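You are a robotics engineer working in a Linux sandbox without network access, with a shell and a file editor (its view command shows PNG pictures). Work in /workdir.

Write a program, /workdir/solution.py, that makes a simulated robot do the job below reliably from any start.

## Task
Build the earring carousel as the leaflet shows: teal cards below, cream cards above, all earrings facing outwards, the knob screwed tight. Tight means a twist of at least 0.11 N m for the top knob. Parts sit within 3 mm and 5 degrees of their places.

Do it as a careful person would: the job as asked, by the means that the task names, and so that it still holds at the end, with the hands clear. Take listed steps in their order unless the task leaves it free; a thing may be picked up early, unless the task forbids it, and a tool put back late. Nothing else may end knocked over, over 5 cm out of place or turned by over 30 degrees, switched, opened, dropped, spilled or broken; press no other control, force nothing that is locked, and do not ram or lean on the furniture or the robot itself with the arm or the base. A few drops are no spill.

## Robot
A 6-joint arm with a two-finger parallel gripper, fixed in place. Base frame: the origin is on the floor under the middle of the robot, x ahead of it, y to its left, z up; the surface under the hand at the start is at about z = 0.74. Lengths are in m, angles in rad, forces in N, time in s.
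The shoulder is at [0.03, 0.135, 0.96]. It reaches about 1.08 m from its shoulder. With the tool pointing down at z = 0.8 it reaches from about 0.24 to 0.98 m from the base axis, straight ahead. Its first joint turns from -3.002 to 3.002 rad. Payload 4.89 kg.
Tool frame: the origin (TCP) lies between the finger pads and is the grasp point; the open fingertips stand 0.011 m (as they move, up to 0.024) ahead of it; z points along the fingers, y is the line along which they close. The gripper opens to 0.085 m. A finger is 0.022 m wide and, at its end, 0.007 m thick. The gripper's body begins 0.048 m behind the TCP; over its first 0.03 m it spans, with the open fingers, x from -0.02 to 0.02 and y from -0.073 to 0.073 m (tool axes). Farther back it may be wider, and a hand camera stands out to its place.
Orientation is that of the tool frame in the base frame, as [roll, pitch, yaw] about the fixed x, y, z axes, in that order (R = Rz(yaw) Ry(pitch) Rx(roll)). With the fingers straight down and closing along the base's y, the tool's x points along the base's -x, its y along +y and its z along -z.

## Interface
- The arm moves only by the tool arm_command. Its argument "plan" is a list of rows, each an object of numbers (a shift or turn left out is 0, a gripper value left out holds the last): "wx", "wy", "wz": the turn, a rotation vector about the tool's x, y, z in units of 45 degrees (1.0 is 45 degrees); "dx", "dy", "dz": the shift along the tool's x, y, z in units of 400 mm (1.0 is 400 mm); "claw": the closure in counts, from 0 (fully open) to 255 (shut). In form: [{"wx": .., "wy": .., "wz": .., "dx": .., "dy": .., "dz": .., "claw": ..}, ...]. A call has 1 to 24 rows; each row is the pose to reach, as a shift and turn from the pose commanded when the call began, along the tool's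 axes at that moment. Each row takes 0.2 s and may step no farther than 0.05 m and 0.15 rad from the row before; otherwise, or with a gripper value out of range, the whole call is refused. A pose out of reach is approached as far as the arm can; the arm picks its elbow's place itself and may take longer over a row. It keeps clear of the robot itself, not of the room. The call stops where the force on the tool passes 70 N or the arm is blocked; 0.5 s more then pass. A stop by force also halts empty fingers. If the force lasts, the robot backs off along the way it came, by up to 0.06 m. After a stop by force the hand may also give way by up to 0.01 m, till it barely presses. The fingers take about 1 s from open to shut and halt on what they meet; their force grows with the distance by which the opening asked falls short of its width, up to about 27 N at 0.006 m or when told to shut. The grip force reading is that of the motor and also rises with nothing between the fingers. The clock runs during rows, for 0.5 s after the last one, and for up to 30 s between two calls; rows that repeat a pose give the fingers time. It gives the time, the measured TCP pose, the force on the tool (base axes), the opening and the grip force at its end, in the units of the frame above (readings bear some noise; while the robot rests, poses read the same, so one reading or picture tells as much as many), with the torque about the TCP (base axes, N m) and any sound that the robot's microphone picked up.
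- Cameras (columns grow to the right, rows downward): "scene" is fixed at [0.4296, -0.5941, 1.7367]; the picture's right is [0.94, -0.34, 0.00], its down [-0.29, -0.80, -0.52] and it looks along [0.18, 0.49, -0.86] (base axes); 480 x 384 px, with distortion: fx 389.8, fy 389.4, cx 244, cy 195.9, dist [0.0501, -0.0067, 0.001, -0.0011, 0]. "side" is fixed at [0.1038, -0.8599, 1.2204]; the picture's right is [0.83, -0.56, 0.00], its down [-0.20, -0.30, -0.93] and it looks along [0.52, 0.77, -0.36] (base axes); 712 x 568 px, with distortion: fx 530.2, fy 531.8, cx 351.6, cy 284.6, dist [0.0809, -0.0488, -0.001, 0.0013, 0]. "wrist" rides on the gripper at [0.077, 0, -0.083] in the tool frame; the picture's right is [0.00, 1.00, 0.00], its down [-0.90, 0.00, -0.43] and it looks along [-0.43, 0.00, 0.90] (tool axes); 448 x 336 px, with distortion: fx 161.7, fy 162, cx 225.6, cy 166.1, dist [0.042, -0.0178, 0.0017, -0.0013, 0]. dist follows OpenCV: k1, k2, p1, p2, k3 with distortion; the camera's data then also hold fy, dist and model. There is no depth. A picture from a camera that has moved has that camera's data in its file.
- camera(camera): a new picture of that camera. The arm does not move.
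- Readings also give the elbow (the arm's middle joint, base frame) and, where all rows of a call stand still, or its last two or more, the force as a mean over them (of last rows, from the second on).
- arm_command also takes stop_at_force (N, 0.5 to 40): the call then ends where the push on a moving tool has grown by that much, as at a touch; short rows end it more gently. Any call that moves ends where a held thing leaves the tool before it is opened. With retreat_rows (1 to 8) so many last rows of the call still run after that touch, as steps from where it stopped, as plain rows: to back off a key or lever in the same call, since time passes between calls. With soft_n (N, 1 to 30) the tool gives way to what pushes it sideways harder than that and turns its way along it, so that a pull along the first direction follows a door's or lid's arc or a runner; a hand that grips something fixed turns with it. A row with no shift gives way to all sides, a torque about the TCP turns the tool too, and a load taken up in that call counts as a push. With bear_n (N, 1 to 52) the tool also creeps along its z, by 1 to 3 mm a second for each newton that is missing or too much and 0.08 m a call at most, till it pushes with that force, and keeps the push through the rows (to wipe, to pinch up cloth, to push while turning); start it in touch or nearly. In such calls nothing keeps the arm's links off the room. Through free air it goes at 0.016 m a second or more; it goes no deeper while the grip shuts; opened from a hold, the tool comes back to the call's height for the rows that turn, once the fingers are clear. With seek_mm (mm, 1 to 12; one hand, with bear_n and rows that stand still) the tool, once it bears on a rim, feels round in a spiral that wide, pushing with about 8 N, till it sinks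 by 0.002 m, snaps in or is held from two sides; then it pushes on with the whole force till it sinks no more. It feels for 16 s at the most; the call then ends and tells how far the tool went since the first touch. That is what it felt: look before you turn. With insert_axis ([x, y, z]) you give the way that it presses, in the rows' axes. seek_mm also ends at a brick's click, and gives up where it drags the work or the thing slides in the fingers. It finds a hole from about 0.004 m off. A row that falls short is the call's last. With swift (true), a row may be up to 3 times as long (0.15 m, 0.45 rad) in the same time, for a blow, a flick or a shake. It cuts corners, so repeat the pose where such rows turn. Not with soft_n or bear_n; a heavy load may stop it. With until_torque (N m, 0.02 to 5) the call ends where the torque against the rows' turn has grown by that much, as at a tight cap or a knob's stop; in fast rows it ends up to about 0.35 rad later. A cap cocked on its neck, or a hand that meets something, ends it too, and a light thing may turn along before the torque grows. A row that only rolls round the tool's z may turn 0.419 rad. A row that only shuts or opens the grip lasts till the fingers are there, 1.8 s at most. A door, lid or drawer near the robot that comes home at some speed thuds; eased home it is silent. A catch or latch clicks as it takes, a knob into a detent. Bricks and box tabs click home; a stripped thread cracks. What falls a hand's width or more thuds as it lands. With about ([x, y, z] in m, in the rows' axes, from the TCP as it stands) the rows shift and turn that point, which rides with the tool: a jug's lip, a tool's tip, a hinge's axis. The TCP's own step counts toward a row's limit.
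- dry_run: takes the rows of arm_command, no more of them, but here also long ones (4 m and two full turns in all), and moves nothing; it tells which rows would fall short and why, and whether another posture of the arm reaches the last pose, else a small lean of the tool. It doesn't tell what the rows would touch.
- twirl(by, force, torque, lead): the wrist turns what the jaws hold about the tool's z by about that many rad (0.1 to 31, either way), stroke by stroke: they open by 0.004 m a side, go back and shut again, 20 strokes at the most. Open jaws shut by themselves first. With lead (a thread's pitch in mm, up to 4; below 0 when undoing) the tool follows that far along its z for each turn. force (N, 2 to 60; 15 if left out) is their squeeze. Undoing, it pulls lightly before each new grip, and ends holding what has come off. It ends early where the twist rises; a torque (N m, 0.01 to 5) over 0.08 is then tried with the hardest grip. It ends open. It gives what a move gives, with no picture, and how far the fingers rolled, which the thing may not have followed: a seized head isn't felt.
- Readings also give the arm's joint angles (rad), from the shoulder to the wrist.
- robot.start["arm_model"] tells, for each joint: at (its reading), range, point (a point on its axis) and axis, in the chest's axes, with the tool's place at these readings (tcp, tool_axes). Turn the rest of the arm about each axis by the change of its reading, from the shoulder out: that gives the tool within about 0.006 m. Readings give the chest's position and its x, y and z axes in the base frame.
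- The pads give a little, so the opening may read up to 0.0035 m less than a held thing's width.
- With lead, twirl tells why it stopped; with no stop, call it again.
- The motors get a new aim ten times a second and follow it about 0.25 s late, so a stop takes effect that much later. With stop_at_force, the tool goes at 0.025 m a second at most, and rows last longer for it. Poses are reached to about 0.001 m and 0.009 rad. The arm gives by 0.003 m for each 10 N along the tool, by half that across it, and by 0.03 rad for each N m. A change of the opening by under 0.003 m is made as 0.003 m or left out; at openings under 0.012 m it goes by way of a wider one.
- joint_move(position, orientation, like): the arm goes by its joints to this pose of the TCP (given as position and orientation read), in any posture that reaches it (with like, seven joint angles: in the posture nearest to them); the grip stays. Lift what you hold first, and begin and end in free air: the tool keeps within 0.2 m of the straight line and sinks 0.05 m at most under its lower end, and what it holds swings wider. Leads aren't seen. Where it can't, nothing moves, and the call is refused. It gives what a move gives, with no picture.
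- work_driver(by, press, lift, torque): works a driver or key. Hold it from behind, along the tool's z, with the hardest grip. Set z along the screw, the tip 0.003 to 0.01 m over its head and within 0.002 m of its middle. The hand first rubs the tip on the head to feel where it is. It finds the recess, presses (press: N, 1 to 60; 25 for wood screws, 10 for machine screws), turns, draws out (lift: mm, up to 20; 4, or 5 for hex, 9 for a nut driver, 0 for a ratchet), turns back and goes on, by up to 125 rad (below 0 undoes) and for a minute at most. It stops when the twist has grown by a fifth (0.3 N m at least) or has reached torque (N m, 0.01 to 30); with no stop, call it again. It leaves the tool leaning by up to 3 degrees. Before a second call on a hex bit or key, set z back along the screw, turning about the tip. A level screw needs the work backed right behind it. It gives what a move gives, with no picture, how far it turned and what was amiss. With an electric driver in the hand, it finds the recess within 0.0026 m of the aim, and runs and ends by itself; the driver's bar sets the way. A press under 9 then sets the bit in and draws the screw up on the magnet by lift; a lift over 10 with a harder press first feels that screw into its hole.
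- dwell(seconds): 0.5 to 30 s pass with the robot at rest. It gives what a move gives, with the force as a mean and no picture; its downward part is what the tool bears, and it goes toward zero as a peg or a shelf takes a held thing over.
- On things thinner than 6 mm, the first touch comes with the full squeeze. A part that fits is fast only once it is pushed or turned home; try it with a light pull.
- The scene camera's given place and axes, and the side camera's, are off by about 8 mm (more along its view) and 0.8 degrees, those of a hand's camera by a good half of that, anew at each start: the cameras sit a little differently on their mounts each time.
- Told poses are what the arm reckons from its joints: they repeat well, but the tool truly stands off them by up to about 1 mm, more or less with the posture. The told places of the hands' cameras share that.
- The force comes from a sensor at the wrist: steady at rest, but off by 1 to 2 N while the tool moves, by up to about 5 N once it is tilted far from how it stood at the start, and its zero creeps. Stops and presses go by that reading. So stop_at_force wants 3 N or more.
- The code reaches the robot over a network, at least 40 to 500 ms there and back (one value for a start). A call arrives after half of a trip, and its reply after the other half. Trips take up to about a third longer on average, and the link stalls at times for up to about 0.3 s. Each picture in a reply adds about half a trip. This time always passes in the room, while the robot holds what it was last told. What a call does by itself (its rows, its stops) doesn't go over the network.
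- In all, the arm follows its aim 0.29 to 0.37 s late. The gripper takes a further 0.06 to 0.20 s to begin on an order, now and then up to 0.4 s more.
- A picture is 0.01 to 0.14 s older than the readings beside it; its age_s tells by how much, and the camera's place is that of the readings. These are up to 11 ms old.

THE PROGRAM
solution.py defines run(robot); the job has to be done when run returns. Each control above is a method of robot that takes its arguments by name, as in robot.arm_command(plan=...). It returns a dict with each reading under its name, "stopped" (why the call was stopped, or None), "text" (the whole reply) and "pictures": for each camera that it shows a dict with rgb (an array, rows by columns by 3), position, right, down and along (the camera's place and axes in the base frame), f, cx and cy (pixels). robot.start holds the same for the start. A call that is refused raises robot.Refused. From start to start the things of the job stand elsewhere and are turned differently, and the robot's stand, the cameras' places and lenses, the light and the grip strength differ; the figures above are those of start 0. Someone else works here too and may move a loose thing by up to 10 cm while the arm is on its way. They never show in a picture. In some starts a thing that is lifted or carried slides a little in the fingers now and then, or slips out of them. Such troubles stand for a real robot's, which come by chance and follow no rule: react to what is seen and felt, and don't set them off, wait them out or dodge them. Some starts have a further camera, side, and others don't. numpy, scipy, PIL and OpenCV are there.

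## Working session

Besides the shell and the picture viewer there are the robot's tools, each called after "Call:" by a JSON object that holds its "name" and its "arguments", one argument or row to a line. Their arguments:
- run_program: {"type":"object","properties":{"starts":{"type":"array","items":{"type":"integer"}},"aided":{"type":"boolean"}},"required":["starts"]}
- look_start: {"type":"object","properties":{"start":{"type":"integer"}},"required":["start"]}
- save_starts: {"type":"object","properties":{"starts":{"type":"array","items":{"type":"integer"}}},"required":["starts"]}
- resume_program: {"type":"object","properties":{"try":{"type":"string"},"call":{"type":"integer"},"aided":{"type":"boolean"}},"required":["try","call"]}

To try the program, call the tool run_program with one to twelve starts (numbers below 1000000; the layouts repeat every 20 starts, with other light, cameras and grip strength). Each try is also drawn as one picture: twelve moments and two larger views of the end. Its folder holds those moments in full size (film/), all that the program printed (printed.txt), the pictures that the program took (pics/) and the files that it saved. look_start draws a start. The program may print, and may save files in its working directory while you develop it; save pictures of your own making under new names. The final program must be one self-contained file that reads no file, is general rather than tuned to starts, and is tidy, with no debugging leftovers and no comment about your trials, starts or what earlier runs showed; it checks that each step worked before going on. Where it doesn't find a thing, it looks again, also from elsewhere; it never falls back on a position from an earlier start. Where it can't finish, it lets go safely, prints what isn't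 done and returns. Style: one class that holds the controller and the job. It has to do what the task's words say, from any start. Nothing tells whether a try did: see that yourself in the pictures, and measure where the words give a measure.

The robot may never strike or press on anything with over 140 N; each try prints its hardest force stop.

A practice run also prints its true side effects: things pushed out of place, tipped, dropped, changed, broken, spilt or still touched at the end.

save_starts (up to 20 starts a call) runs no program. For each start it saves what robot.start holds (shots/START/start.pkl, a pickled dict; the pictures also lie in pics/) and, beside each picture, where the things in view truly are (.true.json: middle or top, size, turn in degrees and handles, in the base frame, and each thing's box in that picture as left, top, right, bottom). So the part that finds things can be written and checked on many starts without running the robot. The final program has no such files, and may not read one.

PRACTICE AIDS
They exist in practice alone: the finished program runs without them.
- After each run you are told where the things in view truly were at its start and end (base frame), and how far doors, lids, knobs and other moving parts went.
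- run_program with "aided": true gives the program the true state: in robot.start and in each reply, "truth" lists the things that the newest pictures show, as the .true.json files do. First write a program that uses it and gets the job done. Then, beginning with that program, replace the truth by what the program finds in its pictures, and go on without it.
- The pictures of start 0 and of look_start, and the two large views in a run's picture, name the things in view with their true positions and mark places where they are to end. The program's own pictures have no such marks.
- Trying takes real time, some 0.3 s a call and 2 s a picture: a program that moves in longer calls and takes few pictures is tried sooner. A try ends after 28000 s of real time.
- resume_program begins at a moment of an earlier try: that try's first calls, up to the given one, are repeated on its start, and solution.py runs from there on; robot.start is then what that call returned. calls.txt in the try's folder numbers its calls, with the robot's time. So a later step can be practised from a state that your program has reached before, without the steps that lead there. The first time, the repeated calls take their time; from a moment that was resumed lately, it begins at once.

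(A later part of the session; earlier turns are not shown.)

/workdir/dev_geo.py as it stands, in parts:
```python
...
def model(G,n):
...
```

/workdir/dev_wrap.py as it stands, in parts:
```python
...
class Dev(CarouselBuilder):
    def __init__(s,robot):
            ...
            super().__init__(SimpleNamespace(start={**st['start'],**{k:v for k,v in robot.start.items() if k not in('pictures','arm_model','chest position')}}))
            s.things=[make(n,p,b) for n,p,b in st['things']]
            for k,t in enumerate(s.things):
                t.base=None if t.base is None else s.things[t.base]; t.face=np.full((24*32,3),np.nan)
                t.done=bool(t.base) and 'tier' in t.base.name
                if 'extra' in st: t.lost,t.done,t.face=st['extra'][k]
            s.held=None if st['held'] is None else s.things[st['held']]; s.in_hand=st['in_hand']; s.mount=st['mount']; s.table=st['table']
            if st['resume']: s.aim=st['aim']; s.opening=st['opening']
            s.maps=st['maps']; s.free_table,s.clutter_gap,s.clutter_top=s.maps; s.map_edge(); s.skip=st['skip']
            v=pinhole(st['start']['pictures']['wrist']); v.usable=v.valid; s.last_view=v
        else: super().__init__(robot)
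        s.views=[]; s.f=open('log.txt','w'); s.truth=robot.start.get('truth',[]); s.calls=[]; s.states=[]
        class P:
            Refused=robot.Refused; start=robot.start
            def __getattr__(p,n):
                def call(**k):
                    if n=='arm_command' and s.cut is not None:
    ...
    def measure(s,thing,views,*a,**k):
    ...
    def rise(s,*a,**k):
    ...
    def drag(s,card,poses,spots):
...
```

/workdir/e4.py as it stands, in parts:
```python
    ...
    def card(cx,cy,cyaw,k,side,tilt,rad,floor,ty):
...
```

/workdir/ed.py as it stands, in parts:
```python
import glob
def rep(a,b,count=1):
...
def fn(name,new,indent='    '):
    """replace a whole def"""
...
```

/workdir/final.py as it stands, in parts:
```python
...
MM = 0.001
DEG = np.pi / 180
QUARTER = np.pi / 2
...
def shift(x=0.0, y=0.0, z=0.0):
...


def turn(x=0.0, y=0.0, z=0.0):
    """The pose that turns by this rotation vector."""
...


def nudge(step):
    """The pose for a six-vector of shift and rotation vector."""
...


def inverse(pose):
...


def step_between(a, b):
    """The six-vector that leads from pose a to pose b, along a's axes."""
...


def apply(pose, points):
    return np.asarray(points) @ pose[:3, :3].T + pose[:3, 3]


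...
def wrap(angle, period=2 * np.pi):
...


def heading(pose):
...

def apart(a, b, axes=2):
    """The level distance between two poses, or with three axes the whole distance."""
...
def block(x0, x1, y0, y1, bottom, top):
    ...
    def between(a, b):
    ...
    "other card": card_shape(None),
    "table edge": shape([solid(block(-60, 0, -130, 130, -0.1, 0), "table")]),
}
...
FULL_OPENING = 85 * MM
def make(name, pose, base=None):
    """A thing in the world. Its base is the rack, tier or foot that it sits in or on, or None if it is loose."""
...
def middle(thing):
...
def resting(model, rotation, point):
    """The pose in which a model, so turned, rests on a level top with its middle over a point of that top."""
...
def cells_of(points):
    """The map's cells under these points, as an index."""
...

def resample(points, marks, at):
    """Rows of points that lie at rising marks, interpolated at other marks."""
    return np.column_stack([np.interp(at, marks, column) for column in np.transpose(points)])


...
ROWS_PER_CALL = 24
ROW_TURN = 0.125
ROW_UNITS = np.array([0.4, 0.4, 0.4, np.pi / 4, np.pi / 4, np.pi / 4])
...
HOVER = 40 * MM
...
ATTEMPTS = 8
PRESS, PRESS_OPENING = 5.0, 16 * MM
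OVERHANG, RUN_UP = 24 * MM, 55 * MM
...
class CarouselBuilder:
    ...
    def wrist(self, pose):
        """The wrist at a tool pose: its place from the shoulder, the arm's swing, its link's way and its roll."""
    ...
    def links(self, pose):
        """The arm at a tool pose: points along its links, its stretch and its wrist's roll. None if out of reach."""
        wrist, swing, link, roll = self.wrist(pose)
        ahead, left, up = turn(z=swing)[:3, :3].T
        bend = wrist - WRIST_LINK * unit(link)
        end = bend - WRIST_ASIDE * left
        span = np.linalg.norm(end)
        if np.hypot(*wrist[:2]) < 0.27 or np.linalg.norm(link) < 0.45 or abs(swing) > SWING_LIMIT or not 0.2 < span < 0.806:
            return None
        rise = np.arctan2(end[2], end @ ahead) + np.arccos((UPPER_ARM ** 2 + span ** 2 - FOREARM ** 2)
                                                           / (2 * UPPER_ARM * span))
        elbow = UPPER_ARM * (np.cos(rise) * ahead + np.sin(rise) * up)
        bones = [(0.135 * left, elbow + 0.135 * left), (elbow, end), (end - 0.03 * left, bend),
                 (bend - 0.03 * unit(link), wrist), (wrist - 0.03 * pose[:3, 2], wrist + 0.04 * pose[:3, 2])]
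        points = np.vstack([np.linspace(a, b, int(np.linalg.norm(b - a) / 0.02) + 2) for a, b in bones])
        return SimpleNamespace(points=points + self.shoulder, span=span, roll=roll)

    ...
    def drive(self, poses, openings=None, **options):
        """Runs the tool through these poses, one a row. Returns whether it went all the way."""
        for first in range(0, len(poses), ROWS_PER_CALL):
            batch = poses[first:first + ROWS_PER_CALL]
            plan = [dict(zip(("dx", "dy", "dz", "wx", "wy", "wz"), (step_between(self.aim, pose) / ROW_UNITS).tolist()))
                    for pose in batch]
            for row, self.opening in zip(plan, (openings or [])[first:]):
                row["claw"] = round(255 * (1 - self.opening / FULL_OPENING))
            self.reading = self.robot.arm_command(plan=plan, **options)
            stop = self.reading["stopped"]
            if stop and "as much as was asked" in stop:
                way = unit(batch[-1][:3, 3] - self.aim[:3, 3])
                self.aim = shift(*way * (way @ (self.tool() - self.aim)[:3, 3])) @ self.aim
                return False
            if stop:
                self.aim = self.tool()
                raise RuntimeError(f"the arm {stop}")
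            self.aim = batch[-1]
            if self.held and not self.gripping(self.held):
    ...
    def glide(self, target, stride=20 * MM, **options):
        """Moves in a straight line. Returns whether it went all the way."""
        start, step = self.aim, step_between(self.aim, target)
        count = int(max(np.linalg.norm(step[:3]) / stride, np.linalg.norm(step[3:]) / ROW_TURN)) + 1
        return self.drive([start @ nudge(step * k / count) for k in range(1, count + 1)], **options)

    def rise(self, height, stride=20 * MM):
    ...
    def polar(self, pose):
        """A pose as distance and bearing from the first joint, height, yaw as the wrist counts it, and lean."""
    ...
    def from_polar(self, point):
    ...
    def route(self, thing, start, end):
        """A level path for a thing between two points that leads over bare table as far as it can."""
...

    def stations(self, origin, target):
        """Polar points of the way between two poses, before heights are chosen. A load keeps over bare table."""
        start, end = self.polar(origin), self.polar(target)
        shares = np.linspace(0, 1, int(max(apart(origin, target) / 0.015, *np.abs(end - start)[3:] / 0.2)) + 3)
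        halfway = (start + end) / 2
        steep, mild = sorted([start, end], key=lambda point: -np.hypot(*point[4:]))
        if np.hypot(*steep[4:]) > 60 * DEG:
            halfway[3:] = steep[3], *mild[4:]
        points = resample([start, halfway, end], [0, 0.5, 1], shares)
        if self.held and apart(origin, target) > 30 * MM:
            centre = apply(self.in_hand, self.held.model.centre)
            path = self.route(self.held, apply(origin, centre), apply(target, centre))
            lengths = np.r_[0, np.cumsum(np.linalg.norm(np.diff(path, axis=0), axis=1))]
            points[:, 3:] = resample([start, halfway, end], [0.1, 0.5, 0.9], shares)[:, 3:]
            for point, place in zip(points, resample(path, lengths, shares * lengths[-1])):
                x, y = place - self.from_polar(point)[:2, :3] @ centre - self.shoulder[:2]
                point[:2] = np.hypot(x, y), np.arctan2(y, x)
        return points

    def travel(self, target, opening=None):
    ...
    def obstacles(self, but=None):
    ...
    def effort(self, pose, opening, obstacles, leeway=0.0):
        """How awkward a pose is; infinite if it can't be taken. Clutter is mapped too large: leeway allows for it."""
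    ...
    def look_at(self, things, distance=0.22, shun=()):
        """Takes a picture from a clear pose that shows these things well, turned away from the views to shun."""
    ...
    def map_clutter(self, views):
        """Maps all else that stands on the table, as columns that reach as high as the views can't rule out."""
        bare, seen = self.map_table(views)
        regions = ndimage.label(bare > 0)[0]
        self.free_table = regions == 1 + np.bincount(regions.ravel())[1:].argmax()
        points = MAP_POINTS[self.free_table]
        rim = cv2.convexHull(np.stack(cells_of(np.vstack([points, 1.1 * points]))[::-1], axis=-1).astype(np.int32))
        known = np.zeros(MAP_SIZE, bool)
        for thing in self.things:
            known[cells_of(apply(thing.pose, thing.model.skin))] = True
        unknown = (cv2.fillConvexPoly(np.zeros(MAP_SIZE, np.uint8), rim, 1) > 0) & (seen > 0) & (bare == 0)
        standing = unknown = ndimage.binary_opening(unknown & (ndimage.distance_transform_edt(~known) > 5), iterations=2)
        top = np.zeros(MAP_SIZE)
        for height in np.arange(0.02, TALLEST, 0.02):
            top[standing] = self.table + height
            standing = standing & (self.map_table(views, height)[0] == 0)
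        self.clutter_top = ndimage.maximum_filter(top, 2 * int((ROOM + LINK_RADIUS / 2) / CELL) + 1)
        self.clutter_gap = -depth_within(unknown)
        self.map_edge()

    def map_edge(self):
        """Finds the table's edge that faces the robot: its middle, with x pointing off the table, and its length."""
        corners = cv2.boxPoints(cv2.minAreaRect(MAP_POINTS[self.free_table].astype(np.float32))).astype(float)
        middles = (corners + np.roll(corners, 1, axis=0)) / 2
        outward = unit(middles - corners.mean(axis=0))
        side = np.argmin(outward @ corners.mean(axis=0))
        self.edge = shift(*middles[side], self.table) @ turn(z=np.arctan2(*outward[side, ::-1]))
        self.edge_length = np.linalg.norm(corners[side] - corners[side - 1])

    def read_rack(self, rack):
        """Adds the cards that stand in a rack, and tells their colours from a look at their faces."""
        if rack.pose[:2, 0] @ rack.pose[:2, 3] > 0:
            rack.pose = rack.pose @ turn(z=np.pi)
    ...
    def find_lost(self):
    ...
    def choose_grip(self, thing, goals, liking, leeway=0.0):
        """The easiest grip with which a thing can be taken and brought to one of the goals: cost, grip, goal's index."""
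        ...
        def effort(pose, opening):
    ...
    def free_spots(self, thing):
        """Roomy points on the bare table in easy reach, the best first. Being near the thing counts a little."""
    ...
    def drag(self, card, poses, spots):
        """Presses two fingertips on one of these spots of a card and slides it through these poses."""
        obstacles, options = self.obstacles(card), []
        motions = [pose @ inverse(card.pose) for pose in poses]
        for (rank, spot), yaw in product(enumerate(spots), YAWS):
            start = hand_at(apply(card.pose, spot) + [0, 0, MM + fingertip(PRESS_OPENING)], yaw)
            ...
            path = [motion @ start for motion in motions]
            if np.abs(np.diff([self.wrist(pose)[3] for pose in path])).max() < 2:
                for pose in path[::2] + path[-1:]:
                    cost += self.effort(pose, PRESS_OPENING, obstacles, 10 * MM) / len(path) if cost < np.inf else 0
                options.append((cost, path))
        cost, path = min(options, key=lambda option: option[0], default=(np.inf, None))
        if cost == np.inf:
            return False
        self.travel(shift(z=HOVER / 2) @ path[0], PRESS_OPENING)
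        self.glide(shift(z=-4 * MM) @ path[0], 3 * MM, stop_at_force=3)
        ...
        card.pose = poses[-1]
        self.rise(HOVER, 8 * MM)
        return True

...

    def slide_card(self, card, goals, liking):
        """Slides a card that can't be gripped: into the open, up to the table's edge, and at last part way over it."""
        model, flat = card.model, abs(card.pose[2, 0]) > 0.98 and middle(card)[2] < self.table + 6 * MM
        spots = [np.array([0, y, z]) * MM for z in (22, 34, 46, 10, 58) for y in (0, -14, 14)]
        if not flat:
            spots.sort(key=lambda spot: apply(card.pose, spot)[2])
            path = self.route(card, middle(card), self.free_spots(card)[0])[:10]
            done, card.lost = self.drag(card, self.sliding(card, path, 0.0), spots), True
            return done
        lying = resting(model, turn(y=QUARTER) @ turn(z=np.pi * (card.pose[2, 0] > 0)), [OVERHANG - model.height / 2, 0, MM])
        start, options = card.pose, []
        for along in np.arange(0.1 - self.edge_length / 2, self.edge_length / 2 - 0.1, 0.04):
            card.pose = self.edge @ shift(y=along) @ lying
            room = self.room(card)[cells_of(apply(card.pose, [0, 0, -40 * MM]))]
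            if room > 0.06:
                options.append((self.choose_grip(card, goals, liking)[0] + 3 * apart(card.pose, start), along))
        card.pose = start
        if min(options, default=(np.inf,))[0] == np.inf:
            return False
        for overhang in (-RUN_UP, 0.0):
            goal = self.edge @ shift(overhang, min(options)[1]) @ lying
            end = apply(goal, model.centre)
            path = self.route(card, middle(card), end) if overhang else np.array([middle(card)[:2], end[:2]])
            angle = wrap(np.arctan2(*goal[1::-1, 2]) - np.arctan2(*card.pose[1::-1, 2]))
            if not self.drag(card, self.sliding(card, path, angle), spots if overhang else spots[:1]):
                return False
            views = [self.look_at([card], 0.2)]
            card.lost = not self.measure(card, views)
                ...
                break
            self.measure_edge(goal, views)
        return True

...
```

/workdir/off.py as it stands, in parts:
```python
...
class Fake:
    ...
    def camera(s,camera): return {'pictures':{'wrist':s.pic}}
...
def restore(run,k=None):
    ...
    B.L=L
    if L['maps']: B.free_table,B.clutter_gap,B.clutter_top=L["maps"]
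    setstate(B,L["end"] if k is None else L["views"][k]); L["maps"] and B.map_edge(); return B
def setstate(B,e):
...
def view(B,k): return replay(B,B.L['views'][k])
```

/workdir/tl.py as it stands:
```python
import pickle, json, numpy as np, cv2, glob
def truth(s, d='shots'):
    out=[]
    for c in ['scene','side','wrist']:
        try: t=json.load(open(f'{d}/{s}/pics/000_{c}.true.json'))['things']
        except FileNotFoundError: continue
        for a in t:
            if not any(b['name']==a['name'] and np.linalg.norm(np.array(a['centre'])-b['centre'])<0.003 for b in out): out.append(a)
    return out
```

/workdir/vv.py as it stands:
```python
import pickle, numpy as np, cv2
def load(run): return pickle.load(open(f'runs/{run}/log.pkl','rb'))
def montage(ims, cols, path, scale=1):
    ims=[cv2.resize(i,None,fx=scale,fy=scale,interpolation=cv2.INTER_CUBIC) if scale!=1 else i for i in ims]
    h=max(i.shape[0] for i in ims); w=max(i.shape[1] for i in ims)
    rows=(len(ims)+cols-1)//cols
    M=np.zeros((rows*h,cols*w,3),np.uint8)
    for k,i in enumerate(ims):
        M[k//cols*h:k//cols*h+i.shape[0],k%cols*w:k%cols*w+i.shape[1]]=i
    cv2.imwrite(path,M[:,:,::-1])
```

Call:
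{"name": "resume_program", "arguments": {
  "try": "017_start10",
  "call": 78,
  "aided": true
}}

```text
start 10: the program ran to its end; ended at 274 s after 50 calls; force stops 0; side effects: none; picture: runs/018_start10/film.png
truly, at the start (base frame, m): carousel foot middle [0.607, 0.173, 0.842], turned -102.0 degrees; bearing ring middle [0.756, 0.241, 0.745], turned 83.0 degrees; spacer tube middle [0.913, 0.557, 0.767], turned -125.0 degrees; large tier middle [0.487, 0.422, 0.76], turned -96.0 degrees; earring card middle [0.736, 0.631, 0.782], turned -90.0 degrees; earring card middle [0.736, 0.427, 0.782], turned -90.0 degrees; earring card middle [0.773, 0.076, 0.782], turned -84.0 degrees; earring card middle [0.78, 0.009, 0.782], turned -84.0 degrees; small tier middle [0.64, -0.018, 0.775], turned -117.0 degrees; earring card middle [0.736, 0.563, 0.782], turned -90.0 degrees; earring card middle [0.737, 0.359, 0.782], turned -90.0 degrees; earring card middle [0.766, 0.144, 0.782], turned -84.0 degrees; earring card middle [0.793, -0.127, 0.782], turned -84.0 degrees; top knob middle [0.52, -0.115, 0.749], turned -161.0 degrees; card rack middle [0.782, 0.009, 0.751], turned -84.0 degrees; earring card middle [0.786, -0.059, 0.782], turned -84.0 degrees
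truly, at the end (base frame, m): carousel foot middle [0.607, 0.173, 0.842], turned -102.0 degrees; spacer tube middle [0.913, 0.557, 0.767], turned -125.0 degrees; large tier middle [0.606, 0.172, 0.786], turned -109.0 degrees; earring card middle [0.48, 0.526, 0.742], turned -126.0 degrees; earring card middle [0.736, 0.427, 0.782], turned -90.0 degrees; earring card middle [0.773, 0.076, 0.782], turned -84.0 degrees; earring card middle [0.78, 0.009, 0.782], turned -84.0 degrees; small tier middle [0.64, -0.018, 0.775], turned -117.0 degrees; earring card middle [0.736, 0.563, 0.782], turned -90.0 degrees; earring card middle [0.737, 0.359, 0.782], turned -90.0 degrees; earring card middle [0.766, 0.144, 0.782], turned -84.0 degrees; earring card middle [0.793, -0.127, 0.782], turned -84.0 degrees; top knob middle [0.52, -0.115, 0.749], turned -161.0 degrees; earring card middle [0.736, 0.495, 0.782], turned -90.0 degrees; card rack middle [0.738, 0.495, 0.751], turned -90.0 degrees
```

```bash
cd /workdir && grep -E "RES|Error|line" runs/018_start10/log.txt | cut -c1-200; tail -3 runs/018_start10/log.txt | cut -c1-200
```

```text
[5 207s] RES 5 5 16 press [0. 0. 0.] tool [-100.2   -0.3    0.2] card [-97.   0.   0.] rise [0. 0. 0.] 4.7
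[10 215s] RES 10 5 16 press [0. 0. 0.] tool [99.9 -0.1 -0.1] card [92.  0.  0.] rise [0. 0. 0.] 2.7
[15 222s] RES 20 5 16 press [0. 0. 0.] tool [-100.5    0.    -0.1] card [-87.  -1.   0.] rise [-1.  0.  0.] 1.7
[20 229s] RES 35 5 16 press [0. 0. 0.] tool [99.3 -0.2 -2.2] card [35.  0.  0.] rise [0. 0. 0.] 1.3
[25 237s] RES 20 2.5 16 press [0. 0. 0.] tool [-101.2    0.3   -0.1] card [-78.  -2.   0.] rise [0. 0. 0.] 1.7
[30 244s] RES 20 10 16 press [1. 1. 0.] tool [99.2  0.5 -0.2] card [91.  1.  0.] rise [1. 0. 0.] 1.7
[35 251s] RES 20 5 0 press [0. 0. 0.] tool [-99.5  -0.3  -0.2] card [-82.   0.   0.] rise [-2.  0.  0.] 1.7
[40 259s] RES 20 5 30 press [0. 0. 0.] tool [99.7  0.3 -0.5] card [83.  1.  0.] rise [0. 0. 0.] 1.7
[45 266s] RES 20 16 16 press [0. 0. 0.] tool [-96.6   0.8   0.1] card [-92.   1.   0.] rise [-2. -1.  0.] 1.7
[50 274s] RES 10 2 16 press [0. 0. 0.] tool [100.4  -0.2  -2. ] card [37.  1.  0.] rise [0. 0. 0.] 2.7
[48 270s]    STOP [2]  [0.5434, 0.525, 0.7662] [-0.9, -1.0, 0.0] 0.0158 
[50 274s] RES 10 2 16 press [0. 0. 0.] tool [100.4  -0.2  -2. ] card [37.  1.  0.] rise [0. 0. 0.] 2.7
[50 274s] real 93 cpu 1 pics 0
```

```bash
cd /workdir && cat > e1.py <<'E'
from ed import *
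rep('''        bones = [(0.135''','''        if not -1.0 < np.arctan2((end - elbow) @ ahead, (end - elbow)[2]) % (2 * np.pi) + np.arctan2(link[2], link @ ahead) < 4.6:
            return None
        bones = [(0.135''')
fn('stations','''
    def stations(self, origin, target):
        """Polar points of the way between two poses, before heights are chosen. A load keeps over bare table."""
        start, end = self.polar(origin), self.polar(target)
        # A hand that lies nearly level is brought upright before it turns.
        attitudes = [start[3:], *[[end[3], 0, 0] for end in (start, end) if np.hypot(*end[4:]) > 55 * DEG], end[3:]]
        turns = np.r_[0, np.cumsum(np.linalg.norm(np.diff(attitudes, axis=0), axis=1) + 1e-6)]
        shares = np.linspace(0, 1, int(max(apart(origin, target) / 0.015, turns[-1] / 0.15)) + 3)
        points = np.c_[resample([start[:3], end[:3]], [0, 1], shares), resample(attitudes, turns, shares * turns[-1])]
        if self.held and apart(origin, target) > 30 * MM:
            centre = apply(self.in_hand, self.held.model.centre)
            path = self.route(self.held, apply(origin, centre), apply(target, centre))
            lengths = np.r_[0, np.cumsum(np.linalg.norm(np.diff(path, axis=0), axis=1))]
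            points[:, 3:] = resample(attitudes, turns, (1.25 * shares - 0.125) * turns[-1])
            for point, place in zip(points, resample(path, lengths, shares * lengths[-1])):
                x, y = place - self.from_polar(point)[:2, :3] @ centre - self.shoulder[:2]
                point[:2] = np.hypot(x, y), np.arctan2(y, x)
        return points
''')
rep("*[[end[3], 0, 0] for end in (start, end) if np.hypot(*end[4:]) > 55 * DEG], end[3:]]","*[[p[3], 0, 0] for p in (start, end) if np.hypot(*p[4:]) > 55 * DEG], end[3:]]")
rep('''        attitudes = [start[3:],''','''        attitudes = [start[3:],''')
rep('''        turns = np.r_[0, np.cumsum(np.linalg.norm(np.diff(attitudes, axis=0), axis=1) + 1e-6)]
''','''        attitudes = attitudes if np.abs(end - start)[3:].max() > 0.3 else [start[3:], end[3:]]
        turns = lengths_along(attitudes)
''')
rep("            lengths = np.r_[0, np.cumsum(np.linalg.norm(np.diff(path, axis=0), axis=1))]\n","            lengths = lengths_along(path)\n")
rep('''def resample(''','''def lengths_along(points):
    return np.r_[0, np.cumsum(np.linalg.norm(np.diff(points, axis=0), axis=1) + 1e-9)]


def resample(''')
rep('''        """Runs the tool through these poses, one a row. Returns whether it went all the way."""
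        for first in range(0, len(poses), ROWS_PER_CALL):
            batch = poses[first:first + ROWS_PER_CALL]
            plan = [dict(zip(("dx", "dy", "dz", "wx", "wy", "wz"), (step_between(self.aim, pose) / ROW_UNITS).tolist()))
                    for pose in batch]
            for row, self.opening in zip(plan, (openings or [])[first:]):
                row["claw"] = round(255 * (1 - self.opening / FULL_OPENING))
''','''        """Runs the tool through these poses, one a row. Returns whether it went all the way."""
        rows = [(pose, opening) for a, b, opening in zip([self.aim] + poses, poses, openings or [None] * len(poses))
                for pose in between(a, b, 48 * MM, 0.14)]
        for first in range(0, len(rows), ROWS_PER_CALL):
            batch, plan = [pose for pose, _ in rows[first:first + ROWS_PER_CALL]], []
            for pose, opening in rows[first:first + ROWS_PER_CALL]:
                plan.append(dict(zip(("dx", "dy", "dz", "wx", "wy", "wz"), (step_between(self.aim, pose) / ROW_UNITS).tolist())))
                if opening is not None:
                    self.opening, plan[-1]["claw"] = opening, round(255 * (1 - opening / FULL_OPENING))
''')
rep('''        start, step = self.aim, step_between(self.aim, target)
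        count = int(max(np.linalg.norm(step[:3]) / stride, np.linalg.norm(step[3:]) / ROW_TURN)) + 1
        return self.drive([start @ nudge(step * k / count) for k in range(1, count + 1)], **options)
''','''        return self.drive(between(self.aim, target, stride, ROW_TURN), **options)
''')
rep('''def apply(pose''','''def between(a, b, stride, angle):
    """Even steps from pose a to pose b, none longer than this stride or angle."""
    step = step_between(a, b)
    count = int(max(np.linalg.norm(step[:3]) / stride, np.linalg.norm(step[3:]) / angle)) + 1
    return [a @ nudge(step * k / count) for k in range(1, count + 1)]


def apply(pose''')
rep("block(-60, 0, -130, 130, -0.1, 0)","block(-60, 0, -600, 600, -0.1, 0)")
rep("        self.map_edge()\n","        self.map_edge(views)\n")
rep("    def map_edge(self):","    def map_edge(self, views):")
rep('''        self.edge_length = np.linalg.norm(corners[side] - corners[side - 1])
''','''        self.edge_length = np.linalg.norm(corners[side] - corners[side - 1])
        above = [view for view in views if (inverse(self.edge) @ self.camera(view))[0, 3] < 0]
        motion = self.fit([make("table edge", self.edge)], above, [6 * MM, 0, 0, 0, 0, 1 * DEG], (6, 3, 2))[0]
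        self.edge = motion @ self.edge
''')
fn('measure_edge','')
fn('sliding','''
    def sliding(self, card, points, angle, stride):
        """The poses of a card whose middle follows level points, and which then turns by an angle."""
        centre, lengths = middle(card), lengths_along(points)
        places = resample(points, lengths, np.linspace(0, lengths[-1], int(lengths[-1] / stride) + 2))
        steps = [(place, 0.0) for place in places] + [(places[-1], a) for a in np.linspace(0, angle, int(abs(angle) / 0.1) + 2)]
        return [shift(*place, centre[2]) @ turn(z=angle) @ shift(*-centre) @ card.pose for place, angle in steps]

    def overhang(self, card, goals, liking):
        """The best pose for a flat card with its top over the table's edge, to be taken to one of the goals from."""
        tipped = turn(y=QUARTER) @ turn(z=np.pi * (card.pose[2, 0] > 0))
        lying = resting(card.model, tipped, [OVERHANG - card.model.height / 2, 0, MM])
        start, room, options = card.pose, self.room(card), [(np.inf, None)]
        for along in np.arange(0.12 - self.edge_length / 2, self.edge_length / 2 - 0.12, 0.05):
            card.pose = self.edge @ shift(y=along) @ lying
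            if room[cells_of(apply(card.pose, [0, 0, -40 * MM]))] > 0.06:
                options.append((self.choose_grip(card, goals, liking)[0] + 2 * apart(card.pose, start), card.pose))
        card.pose = start
        return min(options, key=lambda option: option[0])[1]
''')
fn('slide_card','''
    def slide_card(self, card, goals, liking):
        """Slides a card that can't be gripped: into the open, up to the table's edge, and at last part way over it."""
        spots = [np.array([0, y, z]) * MM for y in (0, -14, 14) for z in (34, 22, 46, 10, 58)]
        if abs(card.pose[2, 0]) < 0.98 or middle(card)[2] > self.table + 6 * MM:
            spots.sort(key=lambda spot: apply(card.pose, spot)[2])
            path = self.route(card, middle(card), self.free_spots(card)[0])[:10]
            card.lost = True
            return self.drag(card, self.sliding(card, path, 0.0, 5 * MM), spots)
        goal = self.overhang(card, goals, liking)
        for _ in range(8 if goal is not None else 0):
            end = apply(goal, card.model.centre)
            short, aside = np.abs((end - middle(card)) @ self.edge[:3, :2])
            angle = wrap(np.arctan2(*goal[1::-1, 2]) - np.arctan2(*card.pose[1::-1, 2]))
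            if short < 2.5 * MM and aside < 15 * MM and abs(angle) < 3 * DEG:
                return True
            if np.hypot(short, aside) < RUN_UP + 20 * MM and abs(angle) < 15 * DEG:
                moved = self.drag(card, self.sliding(card, np.array([middle(card), end])[:, :2], angle, 3 * MM), spots[1:2])
            else:
                path = self.route(card, middle(card), end - RUN_UP * self.edge[:3, 0])[:30]
                moved = self.drag(card, self.sliding(card, path, angle * (len(path) < 30), 6 * MM), spots)
            if not moved:
                return False
            card.lost = not self.measure(card, [self.look_at([card], 0.2)])
            self.find_lost()
        return False
''')
rep("PRESS, PRESS_OPENING = 5.0,","PRESS, PRESS_OPENING = 8.0,")
rep("        self.rise(HOVER, 8 * MM)\n        return True","        self.rise(HOVER, 8 * MM)\n        return True")
rep('''                for pose in path[::2] + path[-1:]:
                    cost += self.effort(pose, PRESS_OPENING, obstacles, 10 * MM) / len(path) if cost < np.inf else 0
                options.append((cost, path))
        cost, path = min(options, key=lambda option: option[0], default=(np.inf, None))
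        if cost == np.inf:
            return False
''','''                checks = path[:-1:3] + path[-1:]
                for pose in checks:
                    cost += self.effort(pose, PRESS_OPENING, obstacles, 10 * MM) / len(checks) if cost < best[0] else 0
                best = min(best, (cost, path), key=lambda option: option[0])
        path = best[1]
        if path is None:
            return False
''')
rep("        obstacles, options = self.obstacles(card), []\n        motions","        obstacles, best = self.obstacles(card), (np.inf, None)\n        motions")
rep("            if np.abs(np.diff([self.wrist(pose)[3] for pose in path])).max() < 2:","            if cost < best[0] and np.abs(np.diff([self.wrist(pose)[3] for pose in path])).max() < 2:")
E
python3 e1.py; sed -i 's/B.map_edge(); return B/B.map_edge([]); return B/' off.py; sed -i 's/s.map_edge(); s.skip/s.map_edge([]); s.edge=st.get("edge",s.edge); s.skip/' dev_wrap.py
cat > t9.py <<'E'
exec(open('off.py').read())
for run in ['016_start7','013_start3','016_start8','016_start11','016_start10','016_start12','016_start13','013_start5','013_start2']:
    B=restore(run); L=B.L
    k=next(k for k,v in enumerate(L['views']) if v['tag']!='sweep')
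    j=next((k for k,v in enumerate(L['views']) if v['tag']=='pick'),k)
    setstate(B,L['views'][j])
    views=[view(B,j) for j in range(k)]
    fit=B.fit; R=[]
    B.fit=lambda *a,**k:(R.append((fit(*a,**k),len(a[1]),B.edge)),R[-1][0])[1]
    B.map_clutter(views)
    print(run,R[0][0][1:],R[0][1],R[0][2][:2,3]*1e3,B.edge[:2,3]*1e3,round(heading(B.edge)/DEG,2),B.edge_length)
E
python3 t9.py
```

```text
016_start7 (np.int64(65), 181) 6 [ 224. -224.] [ 227.71 -227.71] 135.05 1.2954196774189022
013_start3 (np.int64(59), 205) 8 [220. -50.] [222.57 -50.  ] -179.9 1.2999999523162842
016_start8 (np.int64(45), 121) 5 [ 320. -152.] [ 320.66 -152.  ] -179.98 1.2960000038146973
016_start11 (np.int64(63), 200) 9 [220. -50.] [220.52 -50.  ] 179.98 1.2999999523162842
016_start10 (np.int64(82), 227) 8 [220. 196.] [220.76 196.  ] 180.0 1.2959997355937958
016_start12 (np.int64(83), 218) 8 [268.  -2.] [270.76  -2.  ] 179.98 1.2999999523162842
016_start13 (np.int64(43), 118) 5 [ 320. -152.] [ 320.55 -152.  ] -179.99 1.2959997653961182
013_start5 (np.int64(33), 179) 6 [368. -52.] [370.37 -52.  ] 179.99 1.2959997653961182
013_start2 (np.int64(43), 117) 5 [ 320. -152.] [ 320.61 -152.  ] -179.97 1.2960000038146977
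```

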